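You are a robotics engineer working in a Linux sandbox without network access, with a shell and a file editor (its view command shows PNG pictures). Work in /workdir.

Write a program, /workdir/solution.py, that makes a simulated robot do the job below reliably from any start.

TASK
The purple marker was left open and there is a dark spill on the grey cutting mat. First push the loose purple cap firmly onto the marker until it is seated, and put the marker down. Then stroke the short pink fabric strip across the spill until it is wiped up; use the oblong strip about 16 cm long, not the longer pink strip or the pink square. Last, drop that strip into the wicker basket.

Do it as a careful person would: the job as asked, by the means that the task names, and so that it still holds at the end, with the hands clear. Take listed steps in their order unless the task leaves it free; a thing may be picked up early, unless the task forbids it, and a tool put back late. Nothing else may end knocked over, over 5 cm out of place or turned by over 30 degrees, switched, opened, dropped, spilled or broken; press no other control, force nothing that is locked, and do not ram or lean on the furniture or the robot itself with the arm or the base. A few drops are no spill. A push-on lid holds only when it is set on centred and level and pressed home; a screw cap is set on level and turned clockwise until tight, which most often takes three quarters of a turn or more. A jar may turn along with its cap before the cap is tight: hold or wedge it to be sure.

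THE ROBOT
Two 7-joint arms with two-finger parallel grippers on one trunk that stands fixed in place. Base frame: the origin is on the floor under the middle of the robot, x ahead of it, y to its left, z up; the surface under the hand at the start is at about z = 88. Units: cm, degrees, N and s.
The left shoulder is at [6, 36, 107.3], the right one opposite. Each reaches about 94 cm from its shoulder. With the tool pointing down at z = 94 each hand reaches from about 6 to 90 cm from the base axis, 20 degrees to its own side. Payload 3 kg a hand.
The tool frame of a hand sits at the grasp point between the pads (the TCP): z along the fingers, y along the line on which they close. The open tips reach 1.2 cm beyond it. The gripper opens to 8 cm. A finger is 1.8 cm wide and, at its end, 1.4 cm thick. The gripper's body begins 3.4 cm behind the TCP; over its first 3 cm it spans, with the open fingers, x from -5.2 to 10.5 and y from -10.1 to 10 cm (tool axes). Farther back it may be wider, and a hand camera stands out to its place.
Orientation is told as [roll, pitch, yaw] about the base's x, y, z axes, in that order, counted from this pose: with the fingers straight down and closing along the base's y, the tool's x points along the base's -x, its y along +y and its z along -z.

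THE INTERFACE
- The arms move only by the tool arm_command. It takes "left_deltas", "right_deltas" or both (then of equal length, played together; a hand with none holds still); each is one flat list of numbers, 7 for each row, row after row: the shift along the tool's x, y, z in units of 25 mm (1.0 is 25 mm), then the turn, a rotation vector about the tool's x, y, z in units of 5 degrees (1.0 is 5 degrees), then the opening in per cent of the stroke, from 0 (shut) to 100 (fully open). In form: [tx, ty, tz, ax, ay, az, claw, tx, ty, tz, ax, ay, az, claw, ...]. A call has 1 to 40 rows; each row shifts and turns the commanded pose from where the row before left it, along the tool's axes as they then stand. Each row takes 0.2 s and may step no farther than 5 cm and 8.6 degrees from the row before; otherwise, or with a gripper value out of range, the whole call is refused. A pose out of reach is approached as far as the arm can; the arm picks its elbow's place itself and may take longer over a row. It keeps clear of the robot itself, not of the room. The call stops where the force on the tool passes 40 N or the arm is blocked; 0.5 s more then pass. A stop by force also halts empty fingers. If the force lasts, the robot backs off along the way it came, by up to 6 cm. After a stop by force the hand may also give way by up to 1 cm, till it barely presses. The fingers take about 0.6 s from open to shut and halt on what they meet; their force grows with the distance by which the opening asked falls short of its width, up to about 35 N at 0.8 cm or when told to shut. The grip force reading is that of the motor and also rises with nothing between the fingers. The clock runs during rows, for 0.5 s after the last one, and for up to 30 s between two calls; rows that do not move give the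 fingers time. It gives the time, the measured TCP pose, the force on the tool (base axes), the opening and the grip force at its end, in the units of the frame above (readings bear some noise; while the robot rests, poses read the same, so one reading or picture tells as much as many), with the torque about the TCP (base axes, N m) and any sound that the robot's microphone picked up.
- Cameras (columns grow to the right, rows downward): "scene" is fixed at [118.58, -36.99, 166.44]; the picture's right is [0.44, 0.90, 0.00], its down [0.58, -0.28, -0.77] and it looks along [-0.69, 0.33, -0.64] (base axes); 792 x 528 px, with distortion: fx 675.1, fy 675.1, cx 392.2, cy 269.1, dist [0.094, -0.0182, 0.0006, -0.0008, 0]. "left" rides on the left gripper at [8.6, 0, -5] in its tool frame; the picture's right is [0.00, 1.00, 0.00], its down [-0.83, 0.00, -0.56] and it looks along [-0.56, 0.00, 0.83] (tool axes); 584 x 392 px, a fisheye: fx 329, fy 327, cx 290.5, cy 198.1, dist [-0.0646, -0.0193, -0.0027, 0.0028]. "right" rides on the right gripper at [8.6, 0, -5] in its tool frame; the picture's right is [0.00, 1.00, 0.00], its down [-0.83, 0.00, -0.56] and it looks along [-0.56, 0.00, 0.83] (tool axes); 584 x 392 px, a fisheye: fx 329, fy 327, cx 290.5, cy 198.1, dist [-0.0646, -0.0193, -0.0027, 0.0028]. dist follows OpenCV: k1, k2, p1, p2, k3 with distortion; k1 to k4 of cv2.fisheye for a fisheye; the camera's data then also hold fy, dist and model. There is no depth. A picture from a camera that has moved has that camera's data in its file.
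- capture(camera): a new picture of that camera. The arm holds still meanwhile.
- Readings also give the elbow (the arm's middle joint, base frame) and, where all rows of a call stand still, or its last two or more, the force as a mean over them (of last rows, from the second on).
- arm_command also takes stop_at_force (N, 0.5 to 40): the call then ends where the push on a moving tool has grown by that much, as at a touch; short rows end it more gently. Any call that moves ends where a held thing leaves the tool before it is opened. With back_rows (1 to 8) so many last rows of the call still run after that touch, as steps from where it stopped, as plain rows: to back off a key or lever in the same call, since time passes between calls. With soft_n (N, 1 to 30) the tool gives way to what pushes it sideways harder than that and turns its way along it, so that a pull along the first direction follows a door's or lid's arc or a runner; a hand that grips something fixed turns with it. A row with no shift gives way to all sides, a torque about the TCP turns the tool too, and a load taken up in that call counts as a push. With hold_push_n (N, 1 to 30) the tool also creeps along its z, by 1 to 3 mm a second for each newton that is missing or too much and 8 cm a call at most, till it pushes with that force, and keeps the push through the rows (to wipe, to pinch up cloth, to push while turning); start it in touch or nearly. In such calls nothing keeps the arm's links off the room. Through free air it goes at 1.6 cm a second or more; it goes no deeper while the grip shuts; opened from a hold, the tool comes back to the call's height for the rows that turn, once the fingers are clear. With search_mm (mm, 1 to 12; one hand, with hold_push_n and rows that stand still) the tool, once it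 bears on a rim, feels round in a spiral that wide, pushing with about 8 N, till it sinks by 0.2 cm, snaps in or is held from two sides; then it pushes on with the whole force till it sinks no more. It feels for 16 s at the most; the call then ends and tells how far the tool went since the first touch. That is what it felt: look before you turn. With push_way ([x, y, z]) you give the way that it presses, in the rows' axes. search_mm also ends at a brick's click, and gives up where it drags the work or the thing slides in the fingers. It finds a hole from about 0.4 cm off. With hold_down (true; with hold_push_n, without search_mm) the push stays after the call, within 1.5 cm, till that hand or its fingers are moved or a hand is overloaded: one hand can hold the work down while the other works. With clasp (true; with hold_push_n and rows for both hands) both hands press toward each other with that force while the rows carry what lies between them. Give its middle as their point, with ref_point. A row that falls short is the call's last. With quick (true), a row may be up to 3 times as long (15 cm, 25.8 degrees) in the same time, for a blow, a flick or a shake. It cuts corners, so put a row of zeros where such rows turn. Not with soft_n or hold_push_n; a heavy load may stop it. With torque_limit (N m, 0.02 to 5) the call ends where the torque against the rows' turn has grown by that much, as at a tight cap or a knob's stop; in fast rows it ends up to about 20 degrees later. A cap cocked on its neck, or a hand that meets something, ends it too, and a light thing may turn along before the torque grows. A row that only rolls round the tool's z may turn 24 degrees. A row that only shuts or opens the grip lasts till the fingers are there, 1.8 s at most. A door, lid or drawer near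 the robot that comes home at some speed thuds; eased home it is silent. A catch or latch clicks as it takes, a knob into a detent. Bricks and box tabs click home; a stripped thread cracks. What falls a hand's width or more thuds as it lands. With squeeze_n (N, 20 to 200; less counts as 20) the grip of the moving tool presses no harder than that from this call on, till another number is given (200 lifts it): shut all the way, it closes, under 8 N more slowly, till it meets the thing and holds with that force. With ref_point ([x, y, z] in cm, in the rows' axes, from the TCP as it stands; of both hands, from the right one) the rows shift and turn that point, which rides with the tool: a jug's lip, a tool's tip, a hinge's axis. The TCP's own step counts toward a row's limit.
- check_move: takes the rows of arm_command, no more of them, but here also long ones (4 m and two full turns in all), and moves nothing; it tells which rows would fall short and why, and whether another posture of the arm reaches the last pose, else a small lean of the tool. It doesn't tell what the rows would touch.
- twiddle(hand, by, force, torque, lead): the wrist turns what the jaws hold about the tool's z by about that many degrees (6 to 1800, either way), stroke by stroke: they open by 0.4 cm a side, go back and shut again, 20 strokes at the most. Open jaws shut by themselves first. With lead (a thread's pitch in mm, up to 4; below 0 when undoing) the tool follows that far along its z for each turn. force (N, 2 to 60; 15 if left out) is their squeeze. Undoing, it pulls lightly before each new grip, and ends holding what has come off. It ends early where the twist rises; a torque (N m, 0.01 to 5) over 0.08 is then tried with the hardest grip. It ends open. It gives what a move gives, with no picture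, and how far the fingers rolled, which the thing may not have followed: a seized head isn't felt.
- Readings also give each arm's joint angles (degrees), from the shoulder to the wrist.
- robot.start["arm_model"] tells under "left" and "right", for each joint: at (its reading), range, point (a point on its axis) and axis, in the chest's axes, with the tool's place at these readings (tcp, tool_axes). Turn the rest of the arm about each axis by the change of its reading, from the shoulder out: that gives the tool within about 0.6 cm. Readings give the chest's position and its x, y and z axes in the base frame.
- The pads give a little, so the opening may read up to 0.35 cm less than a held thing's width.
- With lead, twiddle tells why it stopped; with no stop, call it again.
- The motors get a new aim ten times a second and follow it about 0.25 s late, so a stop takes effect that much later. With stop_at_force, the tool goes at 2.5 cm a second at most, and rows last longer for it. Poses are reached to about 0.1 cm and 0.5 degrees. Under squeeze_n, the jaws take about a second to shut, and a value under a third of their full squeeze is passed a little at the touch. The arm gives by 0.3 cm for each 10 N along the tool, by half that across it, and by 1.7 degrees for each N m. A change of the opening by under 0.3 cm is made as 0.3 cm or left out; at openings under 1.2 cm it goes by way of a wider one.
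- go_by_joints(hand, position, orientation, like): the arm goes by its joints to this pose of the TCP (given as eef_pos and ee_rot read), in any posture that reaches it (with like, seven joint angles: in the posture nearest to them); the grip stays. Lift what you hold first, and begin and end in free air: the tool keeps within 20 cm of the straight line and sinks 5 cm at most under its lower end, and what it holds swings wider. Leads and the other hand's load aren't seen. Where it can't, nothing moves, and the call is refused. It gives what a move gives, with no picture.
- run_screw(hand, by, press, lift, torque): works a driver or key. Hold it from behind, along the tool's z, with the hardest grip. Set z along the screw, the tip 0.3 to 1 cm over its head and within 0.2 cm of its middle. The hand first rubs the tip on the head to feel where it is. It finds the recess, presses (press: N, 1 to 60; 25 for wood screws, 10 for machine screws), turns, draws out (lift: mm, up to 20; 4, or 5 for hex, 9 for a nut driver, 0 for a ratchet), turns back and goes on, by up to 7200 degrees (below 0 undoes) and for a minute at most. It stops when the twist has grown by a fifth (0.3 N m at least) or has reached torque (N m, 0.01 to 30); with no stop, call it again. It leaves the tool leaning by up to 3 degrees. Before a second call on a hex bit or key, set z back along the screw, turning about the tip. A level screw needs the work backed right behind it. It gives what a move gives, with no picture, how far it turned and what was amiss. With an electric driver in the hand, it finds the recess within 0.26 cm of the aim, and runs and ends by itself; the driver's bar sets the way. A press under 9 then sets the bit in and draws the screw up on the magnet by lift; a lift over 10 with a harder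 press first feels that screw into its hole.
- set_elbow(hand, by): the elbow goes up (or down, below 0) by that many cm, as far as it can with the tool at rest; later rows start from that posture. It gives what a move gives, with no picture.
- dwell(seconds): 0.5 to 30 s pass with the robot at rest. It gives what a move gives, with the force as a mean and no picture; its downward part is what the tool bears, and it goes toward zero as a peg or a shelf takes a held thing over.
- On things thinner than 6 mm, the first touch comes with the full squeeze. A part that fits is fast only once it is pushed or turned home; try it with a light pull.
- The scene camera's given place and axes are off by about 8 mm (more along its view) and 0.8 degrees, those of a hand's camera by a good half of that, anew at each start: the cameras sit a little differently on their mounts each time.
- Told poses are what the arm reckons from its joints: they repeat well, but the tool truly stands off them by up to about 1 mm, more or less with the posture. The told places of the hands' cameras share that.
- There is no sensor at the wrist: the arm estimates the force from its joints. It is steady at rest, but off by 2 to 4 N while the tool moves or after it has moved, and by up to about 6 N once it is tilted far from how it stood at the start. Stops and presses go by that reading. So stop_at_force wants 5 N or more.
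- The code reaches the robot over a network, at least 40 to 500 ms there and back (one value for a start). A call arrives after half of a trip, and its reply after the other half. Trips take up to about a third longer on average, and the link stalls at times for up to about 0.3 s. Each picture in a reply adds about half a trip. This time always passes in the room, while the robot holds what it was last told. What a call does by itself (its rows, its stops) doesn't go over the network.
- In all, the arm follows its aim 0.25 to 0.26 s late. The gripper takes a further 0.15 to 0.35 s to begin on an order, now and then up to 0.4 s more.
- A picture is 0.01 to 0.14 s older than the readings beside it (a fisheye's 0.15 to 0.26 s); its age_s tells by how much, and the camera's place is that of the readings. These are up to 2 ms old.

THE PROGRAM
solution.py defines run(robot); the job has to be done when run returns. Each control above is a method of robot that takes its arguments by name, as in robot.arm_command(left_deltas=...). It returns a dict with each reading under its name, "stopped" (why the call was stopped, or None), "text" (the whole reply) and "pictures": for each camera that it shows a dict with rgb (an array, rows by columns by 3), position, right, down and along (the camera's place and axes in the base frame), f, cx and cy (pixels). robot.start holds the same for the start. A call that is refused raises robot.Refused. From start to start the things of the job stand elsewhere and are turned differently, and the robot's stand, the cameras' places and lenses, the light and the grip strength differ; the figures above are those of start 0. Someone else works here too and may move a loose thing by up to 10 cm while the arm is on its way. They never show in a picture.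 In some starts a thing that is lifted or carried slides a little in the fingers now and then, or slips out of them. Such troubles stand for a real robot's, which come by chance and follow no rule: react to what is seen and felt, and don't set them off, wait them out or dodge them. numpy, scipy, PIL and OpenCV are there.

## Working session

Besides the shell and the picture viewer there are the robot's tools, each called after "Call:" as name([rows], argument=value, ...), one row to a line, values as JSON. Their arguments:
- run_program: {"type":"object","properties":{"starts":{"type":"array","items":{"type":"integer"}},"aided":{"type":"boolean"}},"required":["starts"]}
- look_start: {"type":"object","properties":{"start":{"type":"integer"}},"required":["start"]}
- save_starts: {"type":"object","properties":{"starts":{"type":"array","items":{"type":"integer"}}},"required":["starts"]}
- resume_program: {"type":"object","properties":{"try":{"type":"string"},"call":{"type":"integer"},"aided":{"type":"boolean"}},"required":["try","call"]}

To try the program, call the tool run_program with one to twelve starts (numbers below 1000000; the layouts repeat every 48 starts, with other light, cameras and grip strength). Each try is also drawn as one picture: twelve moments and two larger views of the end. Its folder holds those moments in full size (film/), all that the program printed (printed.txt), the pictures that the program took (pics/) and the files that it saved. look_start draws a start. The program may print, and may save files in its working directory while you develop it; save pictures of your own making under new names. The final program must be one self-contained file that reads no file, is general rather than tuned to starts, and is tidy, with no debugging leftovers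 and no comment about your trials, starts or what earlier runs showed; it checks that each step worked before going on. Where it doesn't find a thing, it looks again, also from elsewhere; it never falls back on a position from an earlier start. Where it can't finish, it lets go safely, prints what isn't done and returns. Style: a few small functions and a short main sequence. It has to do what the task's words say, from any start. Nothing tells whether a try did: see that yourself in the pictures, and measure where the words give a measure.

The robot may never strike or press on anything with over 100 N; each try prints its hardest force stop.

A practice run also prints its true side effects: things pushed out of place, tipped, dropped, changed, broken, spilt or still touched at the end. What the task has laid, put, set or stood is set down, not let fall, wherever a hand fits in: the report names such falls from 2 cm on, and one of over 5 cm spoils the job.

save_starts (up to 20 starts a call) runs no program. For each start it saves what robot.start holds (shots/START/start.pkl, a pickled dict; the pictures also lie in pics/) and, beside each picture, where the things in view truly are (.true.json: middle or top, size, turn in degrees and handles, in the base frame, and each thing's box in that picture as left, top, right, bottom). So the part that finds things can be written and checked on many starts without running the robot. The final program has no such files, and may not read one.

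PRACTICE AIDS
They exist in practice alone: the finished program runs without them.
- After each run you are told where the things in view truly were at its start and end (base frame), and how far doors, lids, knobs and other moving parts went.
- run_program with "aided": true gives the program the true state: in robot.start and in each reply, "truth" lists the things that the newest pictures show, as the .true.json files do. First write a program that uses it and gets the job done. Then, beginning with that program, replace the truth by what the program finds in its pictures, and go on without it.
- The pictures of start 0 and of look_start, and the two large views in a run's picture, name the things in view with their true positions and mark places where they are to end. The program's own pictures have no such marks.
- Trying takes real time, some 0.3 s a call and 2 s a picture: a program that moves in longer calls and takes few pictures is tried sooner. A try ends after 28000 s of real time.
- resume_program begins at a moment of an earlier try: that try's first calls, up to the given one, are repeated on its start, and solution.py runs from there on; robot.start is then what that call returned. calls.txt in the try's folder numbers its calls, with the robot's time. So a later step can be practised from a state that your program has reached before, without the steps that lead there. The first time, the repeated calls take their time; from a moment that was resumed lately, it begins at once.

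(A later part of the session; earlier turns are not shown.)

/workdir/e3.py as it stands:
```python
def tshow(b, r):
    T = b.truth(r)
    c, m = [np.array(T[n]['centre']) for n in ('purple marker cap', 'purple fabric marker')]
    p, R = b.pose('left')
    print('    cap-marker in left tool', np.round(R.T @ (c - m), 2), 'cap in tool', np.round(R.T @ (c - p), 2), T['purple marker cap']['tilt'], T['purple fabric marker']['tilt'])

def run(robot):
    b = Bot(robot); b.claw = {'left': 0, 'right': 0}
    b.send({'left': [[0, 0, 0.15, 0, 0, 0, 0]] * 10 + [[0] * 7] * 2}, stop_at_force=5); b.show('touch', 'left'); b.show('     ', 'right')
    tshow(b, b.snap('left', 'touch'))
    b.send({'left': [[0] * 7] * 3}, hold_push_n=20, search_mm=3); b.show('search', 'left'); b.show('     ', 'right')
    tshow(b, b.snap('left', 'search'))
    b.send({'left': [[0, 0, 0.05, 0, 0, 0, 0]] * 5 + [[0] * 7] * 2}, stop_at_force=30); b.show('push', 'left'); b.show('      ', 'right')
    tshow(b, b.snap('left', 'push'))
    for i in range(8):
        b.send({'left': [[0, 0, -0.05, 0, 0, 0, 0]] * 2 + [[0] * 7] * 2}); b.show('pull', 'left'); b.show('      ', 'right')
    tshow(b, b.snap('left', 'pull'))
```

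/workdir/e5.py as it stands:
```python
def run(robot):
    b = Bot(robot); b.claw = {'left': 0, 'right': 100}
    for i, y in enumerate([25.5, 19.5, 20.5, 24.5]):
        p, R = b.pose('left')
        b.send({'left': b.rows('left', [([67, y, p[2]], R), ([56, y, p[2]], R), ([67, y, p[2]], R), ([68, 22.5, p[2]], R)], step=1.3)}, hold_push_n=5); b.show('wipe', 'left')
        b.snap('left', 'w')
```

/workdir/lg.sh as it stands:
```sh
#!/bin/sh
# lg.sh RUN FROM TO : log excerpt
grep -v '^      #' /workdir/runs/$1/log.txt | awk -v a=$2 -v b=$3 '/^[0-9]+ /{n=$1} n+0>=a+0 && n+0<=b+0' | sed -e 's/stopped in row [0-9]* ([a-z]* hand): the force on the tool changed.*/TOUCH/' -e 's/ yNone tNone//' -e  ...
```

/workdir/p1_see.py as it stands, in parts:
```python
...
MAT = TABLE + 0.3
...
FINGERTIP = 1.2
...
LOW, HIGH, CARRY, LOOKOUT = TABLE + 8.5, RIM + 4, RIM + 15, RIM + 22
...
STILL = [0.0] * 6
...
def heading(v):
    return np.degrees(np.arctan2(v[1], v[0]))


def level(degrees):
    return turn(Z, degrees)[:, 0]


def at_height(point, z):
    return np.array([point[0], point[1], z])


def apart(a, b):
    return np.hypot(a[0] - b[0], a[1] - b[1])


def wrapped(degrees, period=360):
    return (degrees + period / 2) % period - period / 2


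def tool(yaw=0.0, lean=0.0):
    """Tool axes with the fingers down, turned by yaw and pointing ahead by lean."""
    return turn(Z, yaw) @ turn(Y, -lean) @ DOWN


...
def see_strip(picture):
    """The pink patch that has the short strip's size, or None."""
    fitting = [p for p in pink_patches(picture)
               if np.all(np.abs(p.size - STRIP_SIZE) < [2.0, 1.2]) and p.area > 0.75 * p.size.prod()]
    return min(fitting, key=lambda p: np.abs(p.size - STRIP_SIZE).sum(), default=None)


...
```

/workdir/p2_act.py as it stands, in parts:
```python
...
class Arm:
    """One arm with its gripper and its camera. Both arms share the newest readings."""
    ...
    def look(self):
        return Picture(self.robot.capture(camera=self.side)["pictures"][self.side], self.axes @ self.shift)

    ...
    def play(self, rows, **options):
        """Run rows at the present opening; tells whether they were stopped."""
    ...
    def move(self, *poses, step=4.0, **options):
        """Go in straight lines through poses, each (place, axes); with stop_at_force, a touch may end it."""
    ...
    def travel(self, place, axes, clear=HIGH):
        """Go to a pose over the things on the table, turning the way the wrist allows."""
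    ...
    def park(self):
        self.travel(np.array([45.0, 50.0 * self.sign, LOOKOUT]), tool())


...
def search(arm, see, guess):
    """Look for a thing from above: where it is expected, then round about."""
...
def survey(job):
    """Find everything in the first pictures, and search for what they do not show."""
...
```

```bash
cd /workdir && ./lg.sh 012_start11 54 64 330; sed -n 40,50p runs/016_start20/calls.txt | cut -c1-400
```

```text
54 t87.9 L wipe_spill>take_strip>approach>travel rows 11  [77.66,19.27,103.09] [0.0,-0.1,-1.4] F [0.0,-0.2,0.9] gap 3.99 3.02 gf 0.1 
55 capture left wipe_spill>take_strip>approach
      TRUE mk [40.1,15.8,88.6] y-85.0 t90 | cap [45.7,16.2,88.6] y-87.0 t90
      -> see_strip ([77.94,19.38,88.3] [0.03,1.0,0.0] [16.1,6.4] 99.09) 0.0s
56 t90.2 L wipe_spill>take_strip>approach>travel rows 2  [77.95,19.26,96.54] [0.0,0.0,-1.9] F [0.6,-0.7,0.6] gap 3.99 3.02 gf 0.0 
57 capture left wipe_spill>take_strip>approach
      TRUE mk [40.1,15.8,88.6] y-85.0 t90 | cap [45.7,16.2,88.6] y-87.0 t90
      -> see_strip ([77.96,19.37,88.3] [0.03,1.0,0.0] [16.08,6.39] 99.23) 0.0s
58 t91.9 L wipe_spill>take_strip rows 3  [77.91,19.37,90.94] [0.0,0.0,-1.9] F [-1.4,-0.2,2.1] gap 3.99 3.02 gf 0.1 
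59 t94.2 L wipe_spill>take_strip rows 9 {'stop_at_force': 5} [78.01,19.38,89.58] [0.0,0.0,-1.4] F [-1.5,0.5,4.8] gap 3.99 3.02 gf 0.1 stops so far: 1, the hardest at 62 N; stopped in row 8 (left hand): the force on the tool passed its limit at 62 N (the readings are from after the stop); the commanded pose is now the mea
60 capture left wipe_spill>take_strip
      TRUE mk [40.1,15.8,88.6] y-85.0 t90 | cap [45.7,16.2,88.6] y-87.0 t90
      -> see_used_strip ([78.04,19.38,88.3] [0.03,1.0,0.0] [16.02,6.36] 80.18) 0.0s
61 t96.5 L wipe_spill>take_strip>grip rows 6 {'hold_push_n': 5} [78.0,19.38,89.58] [0.0,0.0,-1.4] F [-1.2,0.5,4.9] gap 3.99 3.02 gf 0.1 stops so far: 1, the hardest at 62 N
62 t103.2 L wipe_spill>take_strip>grip rows 6 {'hold_push_n': 5} [78.03,19.36,89.58] [0.0,-0.1,-1.4] F [-1.1,0.4,5.0] gap 0.2 3.02 gf 6.9 stops so far: 1, the hardest at 62 N
63 t104.2 L wipe_spill>rise rows 1  [77.96,19.38,90.52] [0.0,-0.1,-1.4] F [0.6,0.3,1.0] gap 0.2 3.02 gf 6.3 stops so far: 1, the hardest at 62 N
64 t107.1 L wipe_spill rows 11  [63.68,24.18,90.64] [-0.1,-0.1,0.1] F [0.9,-0.6,0.8] gap 0.2 3.02 gf 5.9 stops so far: 1, the hardest at 62 N
40 69.6 s arm_command
41 69.7 s capture
42 71.0 s arm_command
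43 73.2 s arm_command
44 73.3 s capture
45 75.3 s arm_command
46 76.3 s arm_command
47 77.7 s arm_command
48 78.9 s arm_command
49 80.1 s arm_command
50 80.9 s arm_command
```

```bash
cd /workdir && ls runs/016_start20 runs/016_start20/pics | head -50; grep -n "hold_push\|opening\|grip" e3.py e4.py e5.py | head -40; nproc
```

```text
runs/016_start20:
calls.txt
film
film.png
log.txt
pics
printed.txt
solution.py

runs/016_start20/pics:
000_left.json
000_left.png
000_right.json
000_right.png
000_scene.json
000_scene.png
002_left.json
002_left.png
004_left.json
004_left.png
014_right.json
014_right.png
016_right.json
016_right.png
019_right.json
019_right.png
031_left.json
031_left.png
046_right.json
046_right.png
050_right.json
050_right.png
052_right.json
052_right.png
055_right.json
055_right.png
065_right.json
065_right.png
067_right.json
067_right.png
071_right.json
071_right.png
089_right.json
089_right.png
091_right.json
091_right.png
095_right.json
095_right.png
097_right.json
097_right.png
e3.py:11:    b.send({'left': [[0] * 7] * 3}, hold_push_n=20, search_mm=3); b.show('search', 'left'); b.show('     ', 'right')
e4.py:15:    b.grip('left', 4, n=4, hold_push_n=5); b.show('press', 'left')
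e4.py:16:    b.grip('left', 0, n=6, hold_push_n=5); b.show('pinch', 'left'); tshow(b, b.snap('left', 'pinch')); b.snap('right', 'pinch')
e4.py:21:    b.grip('left', 0, n=6, hold_push_n=5); b.show('press', 'left')
e4.py:23:    b.move('left', p + [-14, 0, 0], R, step=1, hold_push_n=5); b.show('wipe1', 'left'); tshow(b, b.snap('right', 'w1')); b.snap('scene', 'w1')
e4.py:25:    b.move('left', p + [14, 0, 0], R, step=1, hold_push_n=5); b.show('wipe2', 'left'); tshow(b, b.snap('left', 'w2')); b.snap('right', 'w2')
e5.py:5:        b.send({'left': b.rows('left', [([67, y, p[2]], R), ([56, y, p[2]], R), ([67, y, p[2]], R), ([68, 22.5, p[2]], R)], step=1.3)}, hold_push_n=5); b.show('wipe', 'left')
2
```

View /workdir/runs/016_start20/film.png

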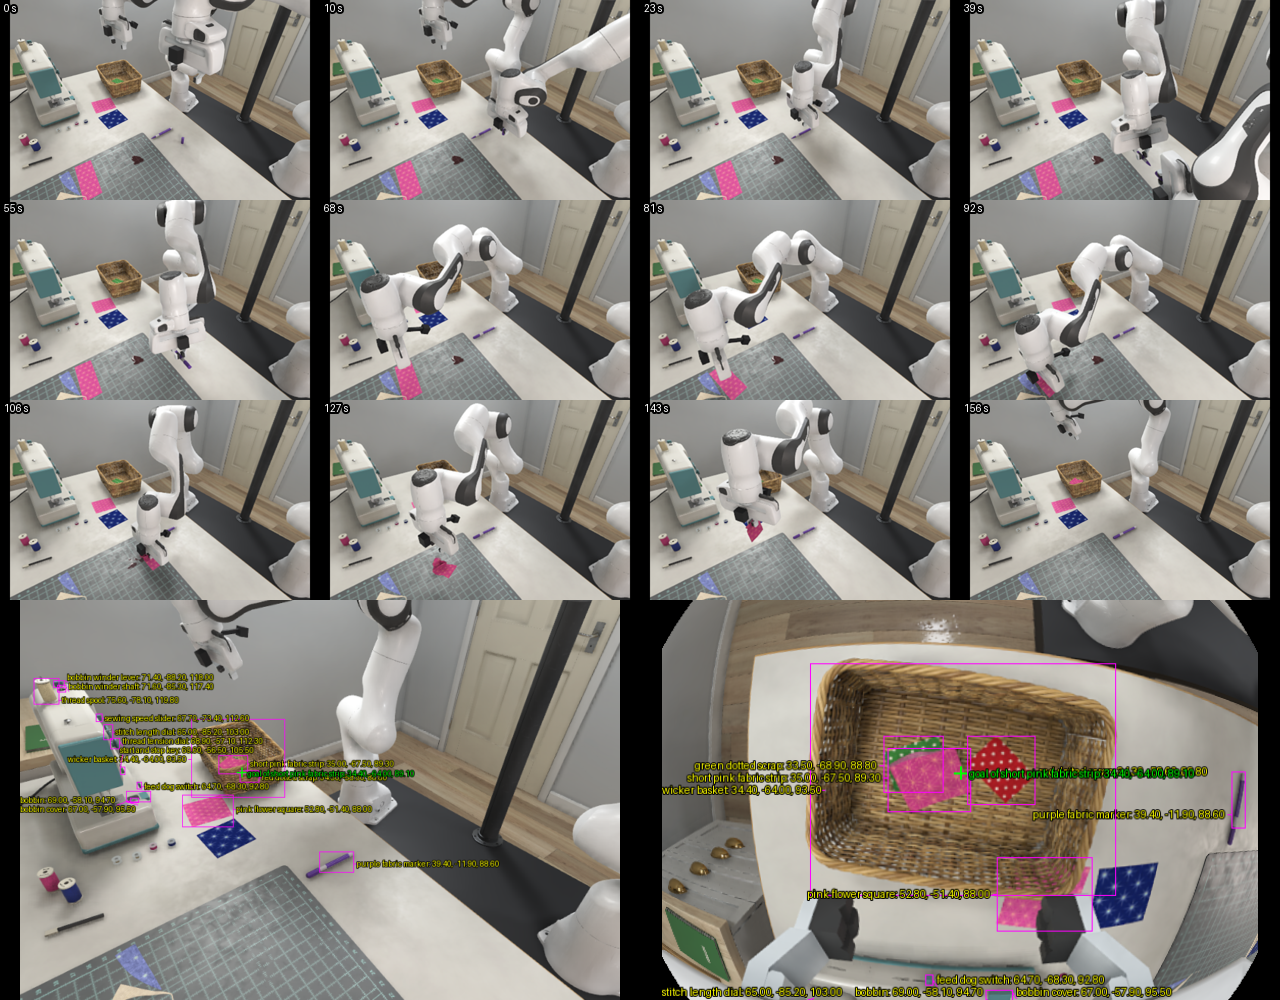

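```bash
cd /workdir && cat > x1.py <<'EOF'

def run(robot):
    import re
    readings = dict(robot.start)
    job = SimpleNamespace(left=Arm(robot, "left", readings), right=Arm(robot, "right", readings), capped=False, used=False)
    survey(job)
    arm = min(job.left, job.right, key=lambda arm: apart(job.strip.centre, arm.shoulder))
    (job.right if arm is job.left else job.left).park()
    log = open('log.txt', 'w')
    rng = np.random.default_rng(int(job.strip.centre[0] * 100))
    s = job.strip
    out = heading(s.centre - arm.shoulder)
    yaw = out + wrapped(heading(s.way) + 90 - out, 180)
    arm.opening = 4.0
    arm.travel(at_height(s.centre, LOW), tool(yaw))
    s = see_strip(arm.look())
    conds = [('cloth5', 0, 5, 0), ('mat5', -8, 5, 0), ('cloth5lean', 0, 5, 10), ('cloth2', 0, 2, 0)]
    stats = {c[0]: [] for c in conds}
    for i in range(36):
        name, off, f, lean = conds[i % len(conds)]
        p = at_height(s.centre + s.way * rng.uniform(-4, 4) + level(yaw) * (off + rng.uniform(-1, 1)), MAT + FINGERTIP + 0.55)
        arm.move((p, tool(yaw, lean)), step=2)
        base = readings[arm.side + '_wrist_force'][2]
        push = f if f > 2 else max(1.0, base + f)
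        arm.play([STILL] * 15, hold_push_n=push)
        m = re.search(r'passed its limit at (\d+) N', readings['text'])
        stats[name].append(int(m.group(1)) if m else 0)
        print(i, name, readings['clock'], base, arm.place, readings[arm.side + '_wrist_force'], readings['stopped'], file=log, flush=True)
        arm.move((arm.place + 0.6 * Z, arm.axes))
    print({k: [x for x in v if x] for k, v in stats.items()})
EOF
cat p1_see.py p2_act.py x1.py > solution.py; python3 -c "import solution"
```

```text
(no output)
```

Call:
run_program(starts=[20,5,11,1,2,3,4,6,7,8], aided=true)

```text
start 20: the program ran to its end; ended at 214 s after 111 calls; force stops 1, the hardest at 50 N; side effects: pink strip short was laid on the spill, not wiped over it; picture: runs/017_start20/film.png
truly, at the start (base frame, cm): purple fabric marker middle [41.5, -12.4, 88.5], turned -94.0 degrees; short pink fabric strip middle [78.8, -12.3, 88.3], its own corners [[76.9, -4.0, 88.3], [74.4, -19.7, 88.3], [80.6, -20.7, 88.3], [83.2, -4.8, 88.3]], 100% lying open; wicker basket middle [34.4, -64.0, 93.5], turned 80.0 degrees; thread tension dial middle [68.9, -57.1, 112.3], turned to 90.0 degrees (shut 0.0, open 180.0); thread take-up lever middle [69.8, -60.8, 114.1], slid to 0.0 (shut -0.1, open 4.0); start and stop key middle [69.6, -56.5, 105.5], slid to -0.0 (shut 0.0, open 0.3); backstitch key middle [69.4, -58.9, 105.5], slid to -0.0 (shut 0.0, open 0.3); blue star square middle [54.4, -37.5, 88.0], its own corners [[48.6, -31.8, 88.0], [48.7, -43.2, 88.0], [60.1, -43.1, 88.0], [60.0, -31.8, 88.0]], 100% lying open; pink flower square middle [52.8, -51.4, 88.0], its own corners [[48.4, -44.6, 88.0], [46.1, -55.8, 88.0], [57.3, -58.1, 88.0], [59.5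, -47.0, 88.0]], 100% lying open; bobbin cover middle [67.0, -57.9, 95.5], slid to 0.0 (shut 0.0, open 3.4); red dotted scrap middle [34.2, -58.8, 88.8], its own corners [[33.5, -63.1, 88.8], [38.4, -58.1, 88.8], [34.9, -54.6, 88.8], [30.0, -59.6, 88.8]], 100% lying open; sewing speed slider middle [67.7, -73.4, 112.6], slid to 0.0 (shut 0.0, open 4.4); presser bar middle [75.3, -58.5, 102.3], slid to 0.8 (shut 0.0, open 0.8); bobbin middle [69.0, -58.1, 94.7], turned -94.0 degrees; bobbin middle [66.4, -43.8, 88.6], turned -94.0 degrees; purple marker cap middle [37.9, -2.1, 89.8], turned -94.0 degrees
truly, at the end (base frame, cm): purple fabric marker middle [41.5, -12.4, 88.5], turned -94.0 degrees; short pink fabric strip middle [79.4, -12.0, 88.3], its own corners [[77.4, -3.6, 88.3], [75.1, -19.4, 88.3], [81.4, -20.3, 88.3], [83.8, -4.4, 88.3]], 100% lying open; wicker basket middle [34.4, -64.0, 93.5], turned 80.0 degrees; blue fabric offcut middle [84.2, -13.6, 88.3], its own corners [[83.2, -8.2, 88.3], [82.9, -20.4, 88.3], [86.6, -20.5, 88.3], [85.6, -13.6, 88.3]], 100% lying open; cream fabric offcut middle [84.4, -7.9, 88.4], its own corners [[82.5, -3.3, 88.4], [82.2, -6.8, 88.4], [88.0, -13.8, 88.3], [90.5, -11.4, 88.3]], 100% lying open; small green curve template middle [100.7, -6.9, 88.7], turned -94.0 degrees; large green curve template middle [101.7, -6.0, 88.4], turned -94.0 degrees; small lint brush middle [90.8, -32.6, 88.4], turned -14.0 degrees; thread spool middle [89.2, -40.0, 90.6], turned -74.0 degrees; empty bobbin middle [74.7, -44.5, 88.6], turned -94.0 degrees; empty bobbin middle [78.8, -46.0, 88.6], turned -94.0 degrees; bobbin middle [66.4, -43.8, 88.6], turned -94.0 degrees; bobbin middle [70.5, -45.3, 88.6], turned -94.0 degrees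; blue star square middle [54.4, -37.5, 88.0], its own corners [[48.6, -31.8, 88.0], [48.7, -43.2, 88.0], [60.1, -43.1, 88.0], [60.0, -31.8, 88.0]], 100% lying open; grey cutting mat middle [84.6, 26.5, 88.1], turned -94.0 degrees; thread spool middle [91.8, -46.2, 90.6], turned -24.0 degrees
truly, parts that move: thread tension dial turns from 0 (shut) to 180 (open) degrees: 90 at the start, 90 to 90 on the way, 90 at the end; thread take-up lever slides from -1 (shut) to 40 (open) mm: 0 at the start, 0 to 0 on the way, 0 at the end; start and stop key slides from 0 (shut) to 3 (open) mm: -0 at the start, -0 to -0 on the way, -0 at the end; backstitch key slides from 0 (shut) to 3 (open) mm: -0 at the start, -0 to -0 on the way, -0 at the end; bobbin cover slides from 0 (shut) to 34 (open) mm: 0 at the start, 0 to 0 on the way, 0 at the end; sewing speed slider slides from 0 (shut) to 44 (open) mm: 0 at the start, 0 to 0 on the way, 0 at the end; presser bar slides from 0 (shut) to 8 (open) mm: 8 at the start, 8 to 8 on the way, 8 at the end; sticky lint roller drum turns from 0 (shut) to 360 (open) degrees: 0 at the start, 0 to 0 on the way, 0 at the end
{'cloth5': [50], 'mat5': [], 'cloth5lean': [], 'cloth2': []}

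start 5: the program crashed; ended at 59 s after 27 calls; force stops 1, the hardest at 60 N; side effects: pink strip short was laid on the spill, not wiped over it; picture: runs/017_start5/film.png
truly, at the start (base frame, cm): purple fabric marker middle [38.8, 9.5, 88.5], turned -85.0 degrees; short pink fabric strip middle [75.5, 16.0, 88.3], its own corners [[72.2, 23.9, 88.3], [72.4, 7.9, 88.3], [78.7, 8.1, 88.3], [78.5, 24.1, 88.3]], 100% lying open; wicker basket middle [43.1, -17.6, 93.5], turned -125.0 degrees; thread tension dial middle [73.4, -29.8, 112.3], turned to 90.0 degrees (shut 0.0, open 180.0); thread take-up lever middle [74.9, -33.3, 114.1], slid to 0.0 (shut -0.1, open 4.0); start and stop key middle [73.9, -29.1, 105.5], slid to -0.0 (shut 0.0, open 0.3); backstitch key middle [74.2, -31.5, 105.5], slid to -0.0 (shut 0.0, open 0.3); blue star square middle [55.7, -12.9, 88.0], its own corners [[49.0, -8.3, 88.0], [51.1, -19.5, 88.0], [62.3, -17.6, 88.0], [60.2, -6.4, 88.0]], 100% lying open; presser bar middle [79.9, -30.1, 102.3], slid to 0.8 (shut 0.0, open 0.8); green dotted scrap middle [46.0, -13.6, 88.9], its own corners [[44.1, -9.7, 88.9], [43.0, -16.6, 88.9], [47.9, -17.5, 88.9], [49.0, -10.6, 88.9]], 100% lying open; bobbin cover middle [71.7, -30.9, 95.5], slid to 0.0 (shut 0.0, open 3.4); bobbin middle [68.6, -17.2, 88.6], turned -84.0 degrees; bobbin middle [73.6, -30.8, 94.7], turned -84.0 degrees; pink flower square middle [56.5, -26.9, 88.0], its own corners [[51.0, -21.0, 88.0], [50.7, -32.4, 88.0], [62.0, -32.8, 88.0], [62.4, -21.4, 88.0]], 100% lying open; bobbin middle [72.9, -18.0, 88.6], turned -84.0 degrees; presser foot middle [79.4, -30.2, 97.3], slid to -0.0 (shut 0.0, open 0.4)
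truly, at the end (base frame, cm): purple fabric marker middle [38.8, 9.5, 88.5], turned -85.0 degrees; short pink fabric strip middle [75.8, 15.9, 88.3], its own corners [[72.6, 23.8, 88.3], [72.7, 7.8, 88.3], [79.0, 8.0, 88.3], [78.9, 24.0, 88.3]], 100% lying open; wicker basket middle [43.1, -17.6, 93.5], turned -125.0 degrees; cream fabric offcut middle [80.3, 21.3, 88.4], its own corners [[77.6, 25.6, 88.4], [77.9, 22.0, 88.4], [84.8, 16.1, 88.3], [86.8, 18.9, 88.3]], 100% lying open; blue fabric offcut middle [81.0, 15.7, 88.3], its own corners [[79.1, 20.7, 88.3], [80.9, 8.8, 88.3], [84.6, 9.3, 88.3], [82.5, 15.9, 88.3]], 100% lying open; small green curve template middle [96.2, 25.1, 88.7], turned -84.0 degrees; large green curve template middle [96.9, 26.1, 88.4], turned -84.0 degrees; small lint brush middle [90.8, -2.0, 88.4], turned -4.0 degrees; sewing speed slider middle [75.0, -46.1, 112.6], slid to 0.0 (shut 0.0, open 4.4); thread spool middle [90.5, -9.5, 90.6], turned -64.0 degrees; stitch length dial middle [74.3, -58.2, 103.0], turned to 60.0 degrees (shut 0.0, open 180.0); grey cutting mat middle [74.6, 55.2, 88.1], turned -84.0 degrees; thread tension dial middle [73.4, -29.8, 112.3], turned to 90.0 degrees (shut 0.0, open 180.0); empty bobbin middle [77.0, -16.4, 88.6], turned -84.0 degrees; bobbin winder shaft middle [80.8, -57.2, 117.4], turned to 0.0 degrees (shut 0.0, open 360.0); empty bobbin middle [81.3, -17.2, 88.6], turned -84.0 degrees
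truly, parts that move: thread tension dial turns from 0 (shut) to 180 (open) degrees: 90 at the start, 90 to 90 on the way, 90 at the end; thread take-up lever slides from -1 (shut) to 40 (open) mm: 0 at the start, 0 to 0 on the way, 0 at the end; start and stop key slides from 0 (shut) to 3 (open) mm: -0 at the start, -0 to -0 on the way, -0 at the end; backstitch key slides from 0 (shut) to 3 (open) mm: -0 at the start, -0 to -0 on the way, -0 at the end; presser bar slides from 0 (shut) to 8 (open) mm: 8 at the start, 8 to 8 on the way, 8 at the end; bobbin cover slides from 0 (shut) to 34 (open) mm: 0 at the start, 0 to 0 on the way, 0 at the end; presser foot slides from 0 (shut) to 4 (open) mm: -0 at the start, -0 to -0 on the way, -0 at the end; sewing speed slider slides from 0 (shut) to 44 (open) mm: 0 at the start, 0 to 0 on the way, 0 at the end
Traceback (most recent call last):
  File "solution.py", line 816, in run
    arm.move((arm.place + 0.6 * Z, arm.axes))
    ~~~~~~~~^^^^^^^^^^^^^^^^^^^^^^^^^^^^^^^^^
  File "solution.py", line 421, in move
    raise Failed(f"the {self.side} hand did not get where it should")
<run_path>.Failed: the left hand did not get where it should

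start 11: the program ran to its end; ended at 226 s after 111 calls; force stops 0; side effects: pink strip short is still touched; picture: runs/017_start11/film.png
truly, at the start (base frame, cm): purple fabric marker middle [41.2, 14.0, 88.5], turned -87.0 degrees; short pink fabric strip middle [78.1, 19.3, 88.3], its own corners [[75.1, 27.3, 88.3], [74.8, 11.3, 88.3], [81.1, 11.2, 88.3], [81.4, 27.3, 88.3]], 100% lying open; wicker basket middle [41.3, -24.8, 93.5], turned 1.0 degrees; thread tension dial middle [74.6, -26.4, 112.3], turned to 90.0 degrees (shut 0.0, open 180.0); thread take-up lever middle [76.0, -30.0, 114.1], slid to 0.0 (shut -0.1, open 4.0); start and stop key middle [75.1, -25.8, 105.5], slid to -0.0 (shut 0.0, open 0.3); backstitch key middle [75.3, -28.2, 105.5], slid to -0.0 (shut 0.0, open 0.3); blue star square middle [57.4, -9.0, 88.0], its own corners [[50.9, -4.2, 88.0], [52.6, -15.4, 88.0], [63.9, -13.8, 88.0], [62.2, -2.6, 88.0]], 100% lying open; needle bar middle [79.4, -27.2, 102.9], slid to 0.0 (shut 0.0, open 3.0); bobbin middle [70.2, -13.7, 88.6], turned -86.0 degrees; presser bar middle [81.1, -27.0, 102.3], slid to 0.8 (shut 0.0, open 0.8); bobbin cover middle [72.8, -27.5, 95.5], slid to 0.0 (shut 0.0, open 3.4); purple marker cap middle [36.2, 23.7, 89.8], turned -86.0 degrees; pink flower square middle [57.8, -23.0, 88.0], its own corners [[52.5, -17.0, 88.0], [51.8, -28.3, 88.0], [63.1, -29.1, 88.0], [63.8, -17.7, 88.0]], 100% lying open; red dotted scrap middle [46.4, -23.7, 88.9], its own corners [[42.1, -23.8, 88.8], [47.9, -27.7, 88.9], [50.8, -23.6, 88.9], [45.0, -19.7, 88.9]], 100% lying open; bobbin middle [74.5, -14.6, 88.6], turned -86.0 degrees
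truly, at the end (base frame, cm): purple fabric marker middle [41.2, 14.0, 88.5], turned -87.0 degrees; short pink fabric strip middle [77.0, 18.0, 88.6], its own corners [[74.4, 25.3, 88.4], [73.7, 10.3, 88.3], [79.9, 10.4, 88.3], [80.0, 25.7, 88.5]], 96% lying open; wicker basket middle [41.3, -24.8, 93.5], turned 1.0 degrees; blue fabric offcut middle [83.8, 18.8, 88.3], its own corners [[82.1, 24.0, 88.3], [83.4, 11.9, 88.3], [87.1, 12.3, 88.3], [85.3, 19.0, 88.3]], 100% lying open; cream fabric offcut middle [82.7, 23.9, 88.4], its own corners [[79.6, 27.8, 88.3], [80.3, 24.4, 88.4], [87.8, 19.3, 88.3], [89.5, 22.4, 88.3]], 100% lying open; small green curve template middle [99.1, 27.7, 88.7], turned -86.0 degrees; large green curve template middle [99.9, 28.7, 88.4], turned -86.0 degrees; small lint brush middle [92.9, 0.8, 88.4], turned -6.0 degrees; thread spool middle [92.3, -6.7, 90.6], turned -66.0 degrees; sewing speed slider middle [75.6, -42.8, 112.6], slid to 0.0 (shut 0.0, open 4.4); empty bobbin middle [78.6, -13.1, 88.6], turned -86.0 degrees; bobbin middle [70.2, -13.7, 88.6], turned -86.0 degrees; empty bobbin middle [82.8, -14.1, 88.6], turned -86.0 degrees; bobbin middle [74.5, -14.6, 88.6], turned -86.0 degrees; stitch length dial middle [74.5, -54.9, 103.0], turned to 60.0 degrees (shut 0.0, open 180.0); blue star square middle [57.4, -9.0, 88.0], its own corners [[50.9, -4.2, 88.0], [52.6, -15.4, 88.0], [63.9, -13.8, 88.0], [62.2, -2.6, 88.0]], 100% lying open
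truly, parts that move: thread tension dial turns from 0 (shut) to 180 (open) degrees: 90 at the start, 90 to 90 on the way, 90 at the end; thread take-up lever slides from -1 (shut) to 40 (open) mm: 0 at the start, 0 to 0 on the way, 0 at the end; start and stop key slides from 0 (shut) to 3 (open) mm: -0 at the start, -0 to -0 on the way, -0 at the end; backstitch key slides from 0 (shut) to 3 (open) mm: -0 at the start, -0 to -0 on the way, -0 at the end; needle bar slides from 0 (shut) to 30 (open) mm: 0 at the start, 0 to 0 on the way, 0 at the end; presser bar slides from 0 (shut) to 8 (open) mm: 8 at the start, 8 to 8 on the way, 8 at the end; bobbin cover slides from 0 (shut) to 34 (open) mm: 0 at the start, 0 to 0 on the way, 0 at the end; sewing speed slider slides from 0 (shut) to 44 (open) mm: 0 at the start, 0 to 0 on the way, 0 at the end
{'cloth5': [], 'mat5': [], 'cloth5lean': [], 'cloth2': []}

start 1: the program crashed; ended at 118 s after 51 calls; force stops 1, the hardest at 78 N; side effects: pink strip short was laid on the spill, not wiped over it; picture: runs/017_start1/film.png
truly, at the start (base frame, cm): purple fabric marker middle [41.7, 8.2, 88.5], turned -91.0 degrees; short pink fabric strip middle [78.9, 10.5, 88.3], its own corners [[76.5, 18.7, 88.3], [74.9, 2.8, 88.3], [81.2, 2.2, 88.3], [82.8, 18.2, 88.3]], 100% lying open; wicker basket middle [48.7, -43.8, 93.5], turned -128.0 degrees; thread tension dial middle [71.6, -34.8, 112.3], turned to 90.0 degrees (shut 0.0, open 180.0); thread take-up lever middle [72.7, -38.5, 114.1], slid to 0.0 (shut -0.1, open 4.0); start and stop key middle [72.2, -34.2, 105.5], slid to -0.0 (shut 0.0, open 0.3); backstitch key middle [72.2, -36.6, 105.5], slid to -0.0 (shut 0.0, open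 0.3); needle bar middle [76.3, -35.9, 102.9], slid to 0.0 (shut 0.0, open 3.0); presser bar middle [78.0, -35.9, 102.3], slid to 0.8 (shut 0.0, open 0.8); blue star square middle [55.9, -16.0, 88.0], its own corners [[49.8, -10.7, 88.0], [50.6, -22.0, 88.0], [62.0, -21.4, 88.0], [61.2, -10.0, 88.0]], 100% lying open; bobbin cover middle [69.7, -35.7, 95.5], slid to 0.0 (shut 0.0, open 3.4); bobbin middle [68.3, -21.7, 88.6], turned -91.0 degrees; bobbin middle [71.7, -35.8, 94.7], turned -91.0 degrees; pink flower square middle [55.2, -30.0, 88.0], its own corners [[50.3, -23.5, 88.0], [48.7, -34.8, 88.0], [60.0, -36.5, 88.0], [61.6, -25.3, 88.0]], 100% lying open; presser foot middle [77.5, -35.9, 97.3], slid to -0.0 (shut 0.0, open 0.4); sewing speed slider middle [71.3, -51.2, 112.6], slid to 0.0 (shut 0.0, open 4.4)
truly, at the end (base frame, cm): purple fabric marker middle [41.7, 8.2, 88.5], turned -91.0 degrees; short pink fabric strip middle [79.3, 10.4, 88.3], its own corners [[77.0, 18.5, 88.3], [75.3, 2.7, 88.3], [81.6, 2.1, 88.3], [83.3, 18.1, 88.3]], 100% lying open; wicker basket middle [48.7, -43.8, 93.5], turned -128.0 degrees; cream fabric offcut middle [84.3, 15.2, 88.4], its own corners [[82.1, 19.7, 88.4], [82.0, 16.2, 88.4], [88.2, 9.5, 88.3], [90.5, 12.1, 88.3]], 100% lying open; blue fabric offcut middle [84.3, 9.5, 88.3], its own corners [[83.0, 14.8, 88.3], [83.5, 2.7, 88.3], [87.1, 2.7, 88.3], [85.8, 9.6, 88.3]], 100% lying open; small green curve template middle [100.5, 17.1, 88.7], turned -91.0 degrees; large green curve template middle [101.4, 18.1, 88.4], turned -91.0 degrees; small lint brush middle [92.0, -9.1, 88.4], turned -11.0 degrees; sewing speed slider middle [71.3, -51.2, 112.6], slid to 0.0 (shut 0.0, open 4.4); thread take-up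 lever middle [72.7, -38.5, 114.1], slid to 0.0 (shut -0.1, open 4.0); thread tension dial middle [71.6, -34.8, 112.3], turned to 90.0 degrees (shut 0.0, open 180.0); thread spool middle [90.9, -16.6, 90.6], turned -71.0 degrees; red dotted scrap middle [46.3, -48.4, 88.8], its own corners [[49.0, -45.0, 88.8], [42.3, -47.0, 88.8], [43.6, -51.8, 88.8], [50.4, -49.8, 88.8]], 100% lying open; stitch length dial middle [69.2, -63.1, 103.0], turned to 60.0 degrees (shut 0.0, open 180.0); bobbin winder shaft middle [75.9, -62.8, 117.4], turned to 0.0 degrees (shut 0.0, open 360.0); backstitch key middle [72.2, -36.6, 105.5], slid to -0.0 (shut 0.0, open 0.3)
truly, parts that move: thread tension dial turns from 0 (shut) to 180 (open) degrees: 90 at the start, 90 to 90 on the way, 90 at the end; thread take-up lever slides from -1 (shut) to 40 (open) mm: 0 at the start, 0 to 0 on the way, 0 at the end; start and stop key slides from 0 (shut) to 3 (open) mm: -0 at the start, -0 to -0 on the way, -0 at the end; backstitch key slides from 0 (shut) to 3 (open) mm: -0 at the start, -0 to -0 on the way, -0 at the end; needle bar slides from 0 (shut) to 30 (open) mm: 0 at the start, 0 to 0 on the way, 0 at the end; presser bar slides from 0 (shut) to 8 (open) mm: 8 at the start, 8 to 8 on the way, 8 at the end; bobbin cover slides from 0 (shut) to 34 (open) mm: 0 at the start, 0 to 0 on the way, 0 at the end; presser foot slides from 0 (shut) to 4 (open) mm: -0 at the start, -0 to -0 on the way, -0 at the end
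Traceback (most recent call last):
  File "solution.py", line 816, in run
    arm.move((arm.place + 0.6 * Z, arm.axes))
    ~~~~~~~~^^^^^^^^^^^^^^^^^^^^^^^^^^^^^^^^^
  File "solution.py", line 421, in move
    raise Failed(f"the {self.side} hand did not get where it should")
<run_path>.Failed: the left hand did not get where it should

start 2: the program crashed; ended at 35 s after 15 calls; force stops 1, the hardest at 81 N; side effects: pink strip short was laid on the spill, not wiped over it; picture: runs/017_start2/film.png
truly, at the start (base frame, cm): purple fabric marker middle [42.9, 10.0, 88.5], turned -83.0 degrees; short pink fabric strip middle [79.4, 17.3, 88.3], its own corners [[75.9, 25.1, 88.3], [76.6, 9.2, 88.3], [82.9, 9.5, 88.3], [82.3, 25.5, 88.3]], 100% lying open; wicker basket middle [43.0, -40.4, 93.5], turned -169.0 degrees; thread tension dial middle [78.5, -28.5, 112.3], turned to 90.0 degrees (shut 0.0, open 180.0); purple marker cap middle [37.3, 19.4, 89.8], turned -83.0 degrees; thread take-up lever middle [80.1, -32.0, 114.1], slid to 0.0 (shut -0.1, open 4.0); start and stop key middle [79.0, -27.8, 105.5], slid to -0.0 (shut 0.0, open 0.3); backstitch key middle [79.3, -30.2, 105.5], slid to -0.0 (shut 0.0, open 0.3)
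truly, at the end (base frame, cm): purple fabric marker middle [42.9, 10.0, 88.5], turned -83.0 degrees; short pink fabric strip middle [79.6, 17.3, 88.3], its own corners [[76.1, 25.1, 88.3], [76.8, 9.1, 88.3], [83.1, 9.5, 88.3], [82.4, 25.5, 88.3]], 100% lying open; wicker basket middle [43.0, -40.4, 93.5], turned -169.0 degrees; cream fabric offcut middle [84.2, 22.8, 88.4], its own corners [[81.4, 27.0, 88.4], [81.8, 23.4, 88.4], [88.8, 17.6, 88.3], [90.7, 20.5, 88.3]], 100% lying open; blue fabric offcut middle [85.0, 17.1, 88.3], its own corners [[83.0, 22.2, 88.3], [85.1, 10.2, 88.3], [88.7, 10.8, 88.3], [86.4, 17.4, 88.3]], 100% lying open; small green curve template middle [99.9, 26.9, 88.7], turned -83.0 degrees; large green curve template middle [100.7, 28.0, 88.4], turned -83.0 degrees; small lint brush middle [95.2, -0.3, 88.4], turned -3.0 degrees; thread spool middle [95.1, -7.8, 90.6], turned -63.0 degrees; red dotted scrap middle [38.2, -42.3, 88.8], its own corners [[42.5, -41.5, 88.8], [36.1, -38.7, 88.8], [34.0, -43.2, 88.8], [40.4, -46.0, 88.8]], 100% lying open; green dotted scrap middle [47.9, -39.5, 88.8], its own corners [[49.3, -35.4, 88.8], [43.7, -39.5, 88.8], [46.5, -43.6, 88.8], [52.2, -39.5, 88.8]], 100% lying open; empty bobbin middle [81.7, -15.0, 88.6], turned -83.0 degrees; grey cutting mat middle [77.7, 56.5, 88.1], turned -83.0 degrees; sewing speed slider middle [80.5, -44.8, 112.6], slid to 0.0 (shut 0.0, open 4.4); empty bobbin middle [86.0, -15.7, 88.6], turned -83.0 degrees; bobbin middle [73.4, -16.0, 88.6], turned -83.0 degrees
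truly, parts that move: thread tension dial turns from 0 (shut) to 180 (open) degrees: 90 at the start, 90 to 90 on the way, 90 at the end; thread take-up lever slides from -1 (shut) to 40 (open) mm: 0 at the start, 0 to 0 on the way, 0 at the end; start and stop key slides from 0 (shut) to 3 (open) mm: -0 at the start, -0 to -0 on the way, -0 at the end; backstitch key slides from 0 (shut) to 3 (open) mm: -0 at the start, -0 to -0 on the way, -0 at the end; sewing speed slider slides from 0 (shut) to 44 (open) mm: 0 at the start, 0 to 0 on the way, 0 at the end; stitch length dial turns from 0 (shut) to 180 (open) degrees: 60 at the start, 60 to 60 on the way, 60 at the end; bobbin winder shaft turns from 0 (shut) to 360 (open) degrees: 0 at the start, 0 to 0 on the way, 0 at the end; bobbin winder lever slides from 0 (shut) to 12 (open) mm: 0 at the start, 0 to 0 on the way, 0 at the end
Traceback (most recent call last):
  File "solution.py", line 816, in run
    arm.move((arm.place + 0.6 * Z, arm.axes))
    ~~~~~~~~^^^^^^^^^^^^^^^^^^^^^^^^^^^^^^^^^
  File "solution.py", line 421, in move
    raise Failed(f"the {self.side} hand did not get where it should")
<run_path>.Failed: the left hand did not get where it should

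start 3: the program crashed; ended at 104 s after 54 calls; force stops 1, the hardest at 78 N; side effects: pink strip short was laid on the spill, not wiped over it; picture: runs/017_start3/film.png
truly, at the start (base frame, cm): purple fabric marker middle [40.7, 17.1, 88.5], turned -83.0 degrees; short pink fabric strip middle [77.2, 24.5, 88.3], its own corners [[73.7, 32.3, 88.3], [74.4, 16.3, 88.3], [80.7, 16.6, 88.3], [80.1, 32.7, 88.3]], 100% lying open; wicker basket middle [52.5, -33.1, 93.5], turned 173.0 degrees; thread tension dial middle [76.3, -21.3, 112.3], turned to 90.0 degrees (shut 0.0, open 180.0); thread take-up lever middle [77.9, -24.9, 114.1], slid to 0.0 (shut -0.1, open 4.0); start and stop key middle [76.8, -20.7, 105.5], slid to -0.0 (shut 0.0, open 0.3); backstitch key middle [77.1, -23.1, 105.5], slid to -0.0 (shut 0.0, open 0.3); purple marker cap middle [35.1, 26.5, 89.8], turned -83.0 degrees; needle bar middle [81.1, -21.8, 102.9], slid to 0.0 (shut 0.0, open 3.0); blue star square middle [58.2, -5.0, 88.0], its own corners [[51.4, -0.5, 88.0], [53.8, -11.6, 88.0], [64.9, -9.4, 88.0], [62.6, 1.7, 88.0]], 100% lying open; presser bar middle [82.8, -21.5, 102.3], slid to 0.8 (shut 0.0, open 0.8); bobbin cover middle [74.6, -22.6, 95.5], slid to 0.0 (shut 0.0, open 3.4); pink flower square middle [59.4, -18.9, 88.0], its own corners [[53.7, -13.2, 88.0], [53.7, -24.5, 88.0], [65.0, -24.7, 88.0], [65.1, -13.3, 88.0]], 100% lying open; bobbin middle [71.2, -8.9, 88.6], turned -83.0 degrees; bobbin middle [76.6, -22.3, 94.7], turned -83.0 degrees; sewing speed slider middle [78.3, -37.6, 112.6], slid to 0.0 (shut 0.0, open 4.4)
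truly, at the end (base frame, cm): purple fabric marker middle [40.7, 17.1, 88.5], turned -83.0 degrees; short pink fabric strip middle [77.4, 24.3, 88.3], its own corners [[73.7, 32.0, 88.3], [74.9, 16.2, 88.3], [81.1, 16.6, 88.3], [80.0, 32.6, 88.3]], 100% lying open; wicker basket middle [52.5, -33.1, 93.5], turned 173.0 degrees; blue fabric offcut middle [82.8, 24.3, 88.3], its own corners [[80.7, 29.3, 88.3], [82.9, 17.4, 88.3], [86.5, 18.0, 88.3], [84.2, 24.6, 88.3]], 100% lying open; cream fabric offcut middle [81.9, 29.9, 88.4], its own corners [[79.1, 34.1, 88.4], [79.5, 30.6, 88.4], [86.6, 24.8, 88.3], [88.5, 27.7, 88.3]], 100% lying open; small lint brush middle [93.0, 6.9, 88.4], turned -3.0 degrees; small green curve template middle [97.7, 34.0, 88.7], turned -83.0 degrees; large green curve template middle [98.4, 35.1, 88.4], turned -83.0 degrees; thread spool middle [92.9, -0.7, 90.6], turned -63.0 degrees; empty bobbin middle [79.5, -7.8, 88.6], turned -83.0 degrees; empty bobbin middle [83.8, -8.5, 88.6], turned -83.0 degrees; bobbin middle [71.2, -8.9, 88.6], turned -83.0 degrees; bobbin middle [75.5, -9.5, 88.6], turned -83.0 degrees; blue star square middle [58.2, -5.0, 88.0], its own corners [[51.4, -0.5, 88.0], [53.8, -11.6, 88.0], [64.9, -9.4, 88.0], [62.6, 1.7, 88.0]], 100% lying open; thread spool middle [96.6, -6.3, 90.6], turned -13.0 degrees; lint roller middle [109.5, 1.2, 90.5], turned -71.0 degrees
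truly, parts that move: thread tension dial turns from 0 (shut) to 180 (open) degrees: 90 at the start, 90 to 90 on the way, 90 at the end; thread take-up lever slides from -1 (shut) to 40 (open) mm: 0 at the start, 0 to 0 on the way, 0 at the end; start and stop key slides from 0 (shut) to 3 (open) mm: -0 at the start, -0 to -0 on the way, -0 at the end; backstitch key slides from 0 (shut) to 3 (open) mm: -0 at the start, -0 to -0 on the way, -0 at the end; needle bar slides from 0 (shut) to 30 (open) mm: 0 at the start, 0 to 0 on the way, 0 at the end; presser bar slides from 0 (shut) to 8 (open) mm: 8 at the start, 8 to 8 on the way, 8 at the end; bobbin cover slides from 0 (shut) to 34 (open) mm: 0 at the start, 0 to 0 on the way, 0 at the end; sewing speed slider slides from 0 (shut) to 44 (open) mm: 0 at the start, 0 to 0 on the way, 0 at the end
Traceback (most recent call last):
  File "solution.py", line 816, in run
    arm.move((arm.place + 0.6 * Z, arm.axes))
    ~~~~~~~~^^^^^^^^^^^^^^^^^^^^^^^^^^^^^^^^^
  File "solution.py", line 421, in move
    raise Failed(f"the {self.side} hand did not get where it should")
<run_path>.Failed: the left hand did not get where it should

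start 4: the program crashed; ended at 54 s after 27 calls; force stops 1, the hardest at 88 N; side effects: pink strip short was laid on the spill, not wiped over it; picture: runs/017_start4/film.png
truly, at the start (base frame, cm): purple fabric marker middle [39.6, 14.5, 88.5], turned -83.0 degrees; short pink fabric strip middle [76.1, 21.8, 88.3], its own corners [[72.6, 29.6, 88.3], [73.2, 13.6, 88.3], [79.5, 13.9, 88.3], [79.0, 30.0, 88.3]], 100% lying open; wicker basket middle [51.0, -22.9, 93.5], turned 9.0 degrees; thread tension dial middle [75.1, -24.0, 112.3], turned to 90.0 degrees (shut 0.0, open 180.0); thread take-up lever middle [76.7, -27.6, 114.1], slid to 0.0 (shut -0.1, open 4.0); start and stop key middle [75.6, -23.4, 105.5], slid to -0.0 (shut 0.0, open 0.3); blue star square middle [57.0, -7.6, 88.0], its own corners [[50.2, -3.1, 88.0], [52.6, -14.3, 88.0], [63.7, -12.1, 88.0], [61.4, -0.9, 88.0]], 100% lying open; backstitch key middle [75.9, -25.7, 105.5], slid to -0.0 (shut 0.0, open 0.3); red dotted scrap middle [55.9, -21.1, 88.9], its own corners [[51.6, -21.8, 88.9], [57.9, -24.8, 88.9], [60.1, -20.4, 88.9], [53.8, -17.3, 88.9]], 100% lying open; green dotted scrap middle [46.1, -23.6, 88.8], its own corners [[44.6, -27.7, 88.8], [50.4, -23.7, 88.9], [47.6, -19.5, 88.9], [41.8, -23.5, 88.8]], 100% lying open; pink flower square middle [58.2, -21.6, 88.0], its own corners [[52.5, -15.8, 88.0], [52.4, -27.2, 88.0], [63.8, -27.3, 88.0], [63.9, -16.0, 88.0]], 100% lying open; bobbin middle [70.0, -11.5, 88.6], turned -83.0 degrees; bobbin cover middle [73.4, -25.2, 95.5], slid to 0.0 (shut 0.0, open 3.4); presser bar middle [81.6, -24.2, 102.3], slid to 0.8 (shut 0.0, open 0.8); bobbin middle [75.3, -25.0, 94.7], turned -83.0 degrees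; bobbin middle [74.3, -12.2, 88.6], turned -83.0 degrees
truly, at the end (base frame, cm): purple fabric marker middle [39.6, 14.5, 88.5], turned -83.0 degrees; short pink fabric strip middle [76.3, 21.7, 88.3], its own corners [[72.8, 29.5, 88.3], [73.5, 13.6, 88.3], [79.8, 13.9, 88.3], [79.1, 29.9, 88.3]], 100% lying open; wicker basket middle [51.0, -22.9, 93.5], turned 9.0 degrees; blue fabric offcut middle [81.6, 21.6, 88.3], its own corners [[79.6, 26.6, 88.3], [81.7, 14.7, 88.3], [85.3, 15.3, 88.3], [83.1, 21.9, 88.3]], 100% lying open; cream fabric offcut middle [80.8, 27.2, 88.4], its own corners [[78.0, 31.4, 88.4], [78.4, 27.9, 88.4], [85.4, 22.1, 88.3], [87.4, 25.0, 88.3]], 100% lying open; small lint brush middle [91.8, 4.2, 88.4], turned -3.0 degrees; small green curve template middle [96.6, 31.3, 88.7], turned -83.0 degrees; large green curve template middle [97.3, 32.4, 88.4], turned -83.0 degrees; thread spool middle [91.7, -3.4, 90.6], turned -63.0 degrees; empty bobbin middle [78.3, -10.5, 88.6], turned -83.0 degrees; empty bobbin middle [82.6, -11.2, 88.6], turned -83.0 degrees; bobbin middle [70.0, -11.5, 88.6], turned -83.0 degrees; bobbin middle [74.3, -12.2, 88.6], turned -83.0 degrees; blue star square middle [57.0, -7.6, 88.0], its own corners [[50.2, -3.1, 88.0], [52.6, -14.3, 88.0], [63.7, -12.1, 88.0], [61.4, -0.9, 88.0]], 100% lying open; thread spool middle [95.4, -9.0, 90.6], turned -13.0 degrees; sewing speed slider middle [77.0, -40.3, 112.6], slid to 0.0 (shut 0.0, open 4.4)
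truly, parts that move: thread tension dial turns from 0 (shut) to 180 (open) degrees: 90 at the start, 90 to 90 on the way, 90 at the end; thread take-up lever slides from -1 (shut) to 40 (open) mm: 0 at the start, 0 to 0 on the way, 0 at the end; start and stop key slides from 0 (shut) to 3 (open) mm: -0 at the start, -0 to -0 on the way, -0 at the end; backstitch key slides from 0 (shut) to 3 (open) mm: -0 at the start, -0 to -0 on the way, -0 at the end; bobbin cover slides from 0 (shut) to 34 (open) mm: 0 at the start, 0 to 0 on the way, 0 at the end; presser bar slides from 0 (shut) to 8 (open) mm: 8 at the start, 8 to 8 on the way, 8 at the end; sewing speed slider slides from 0 (shut) to 44 (open) mm: 0 at the start, 0 to 0 on the way, 0 at the end; stitch length dial turns from 0 (shut) to 180 (open) degrees: 60 at the start, 60 to 60 on the way, 60 at the end
Traceback (most recent call last):
  File "solution.py", line 816, in run
    arm.move((arm.place + 0.6 * Z, arm.axes))
    ~~~~~~~~^^^^^^^^^^^^^^^^^^^^^^^^^^^^^^^^^
  File "solution.py", line 421, in move
    raise Failed(f"the {self.side} hand did not get where it should")
<run_path>.Failed: the left hand did not get where it should

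start 6: the program ran to its end; ended at 241 s after 111 calls; force stops 1, the hardest at 75 N; side effects: pink strip short was laid on the spill, not wiped over it; picture: runs/017_start6/film.png
truly, at the start (base frame, cm): purple fabric marker middle [43.0, 13.3, 88.5], turned -84.0 degrees; short pink fabric strip middle [79.6, 20.0, 88.3], its own corners [[76.3, 27.8, 88.3], [76.6, 11.9, 88.3], [82.9, 12.0, 88.3], [82.7, 28.1, 88.3]], 100% lying open; wicker basket middle [43.3, -28.2, 93.5], turned 177.0 degrees; purple marker cap middle [37.6, 22.8, 89.8], turned -84.0 degrees; thread tension dial middle [77.8, -25.8, 112.3], turned to 90.0 degrees (shut 0.0, open 180.0); thread take-up lever middle [79.3, -29.4, 114.1], slid to 0.0 (shut -0.1, open 4.0); blue star square middle [60.0, -9.1, 88.0], its own corners [[53.3, -4.5, 88.0], [55.4, -15.7, 88.0], [66.6, -13.7, 88.0], [64.5, -2.5, 88.0]], 100% lying open; start and stop key middle [78.3, -25.2, 105.5], slid to -0.0 (shut 0.0, open 0.3); backstitch key middle [78.5, -27.6, 105.5], slid to -0.0 (shut 0.0, open 0.3); green dotted scrap middle [48.3, -28.6, 88.9], its own corners [[50.6, -25.0, 88.9], [44.1, -27.6, 88.8], [45.9, -32.2, 88.9], [52.4, -29.6, 88.9]], 100% lying open; pink flower square middle [60.9, -23.1, 88.0], its own corners [[55.3, -17.2, 88.0], [55.1, -28.6, 88.0], [66.4, -28.9, 88.0], [66.7, -17.6, 88.0]], 100% lying open; red dotted scrap middle [38.2, -29.0, 88.8], its own corners [[42.5, -29.2, 88.8], [37.0, -24.9, 88.8], [33.8, -28.7, 88.8], [39.3, -33.1, 88.8]], 100% lying open; bobbin middle [72.9, -13.3, 88.6], turned -84.0 degrees; bobbin cover middle [76.0, -27.0, 95.5], slid to 0.0 (shut 0.0, open 3.4); needle bar middle [82.6, -26.4, 102.9], slid to 0.0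 (shut 0.0, open 3.0)
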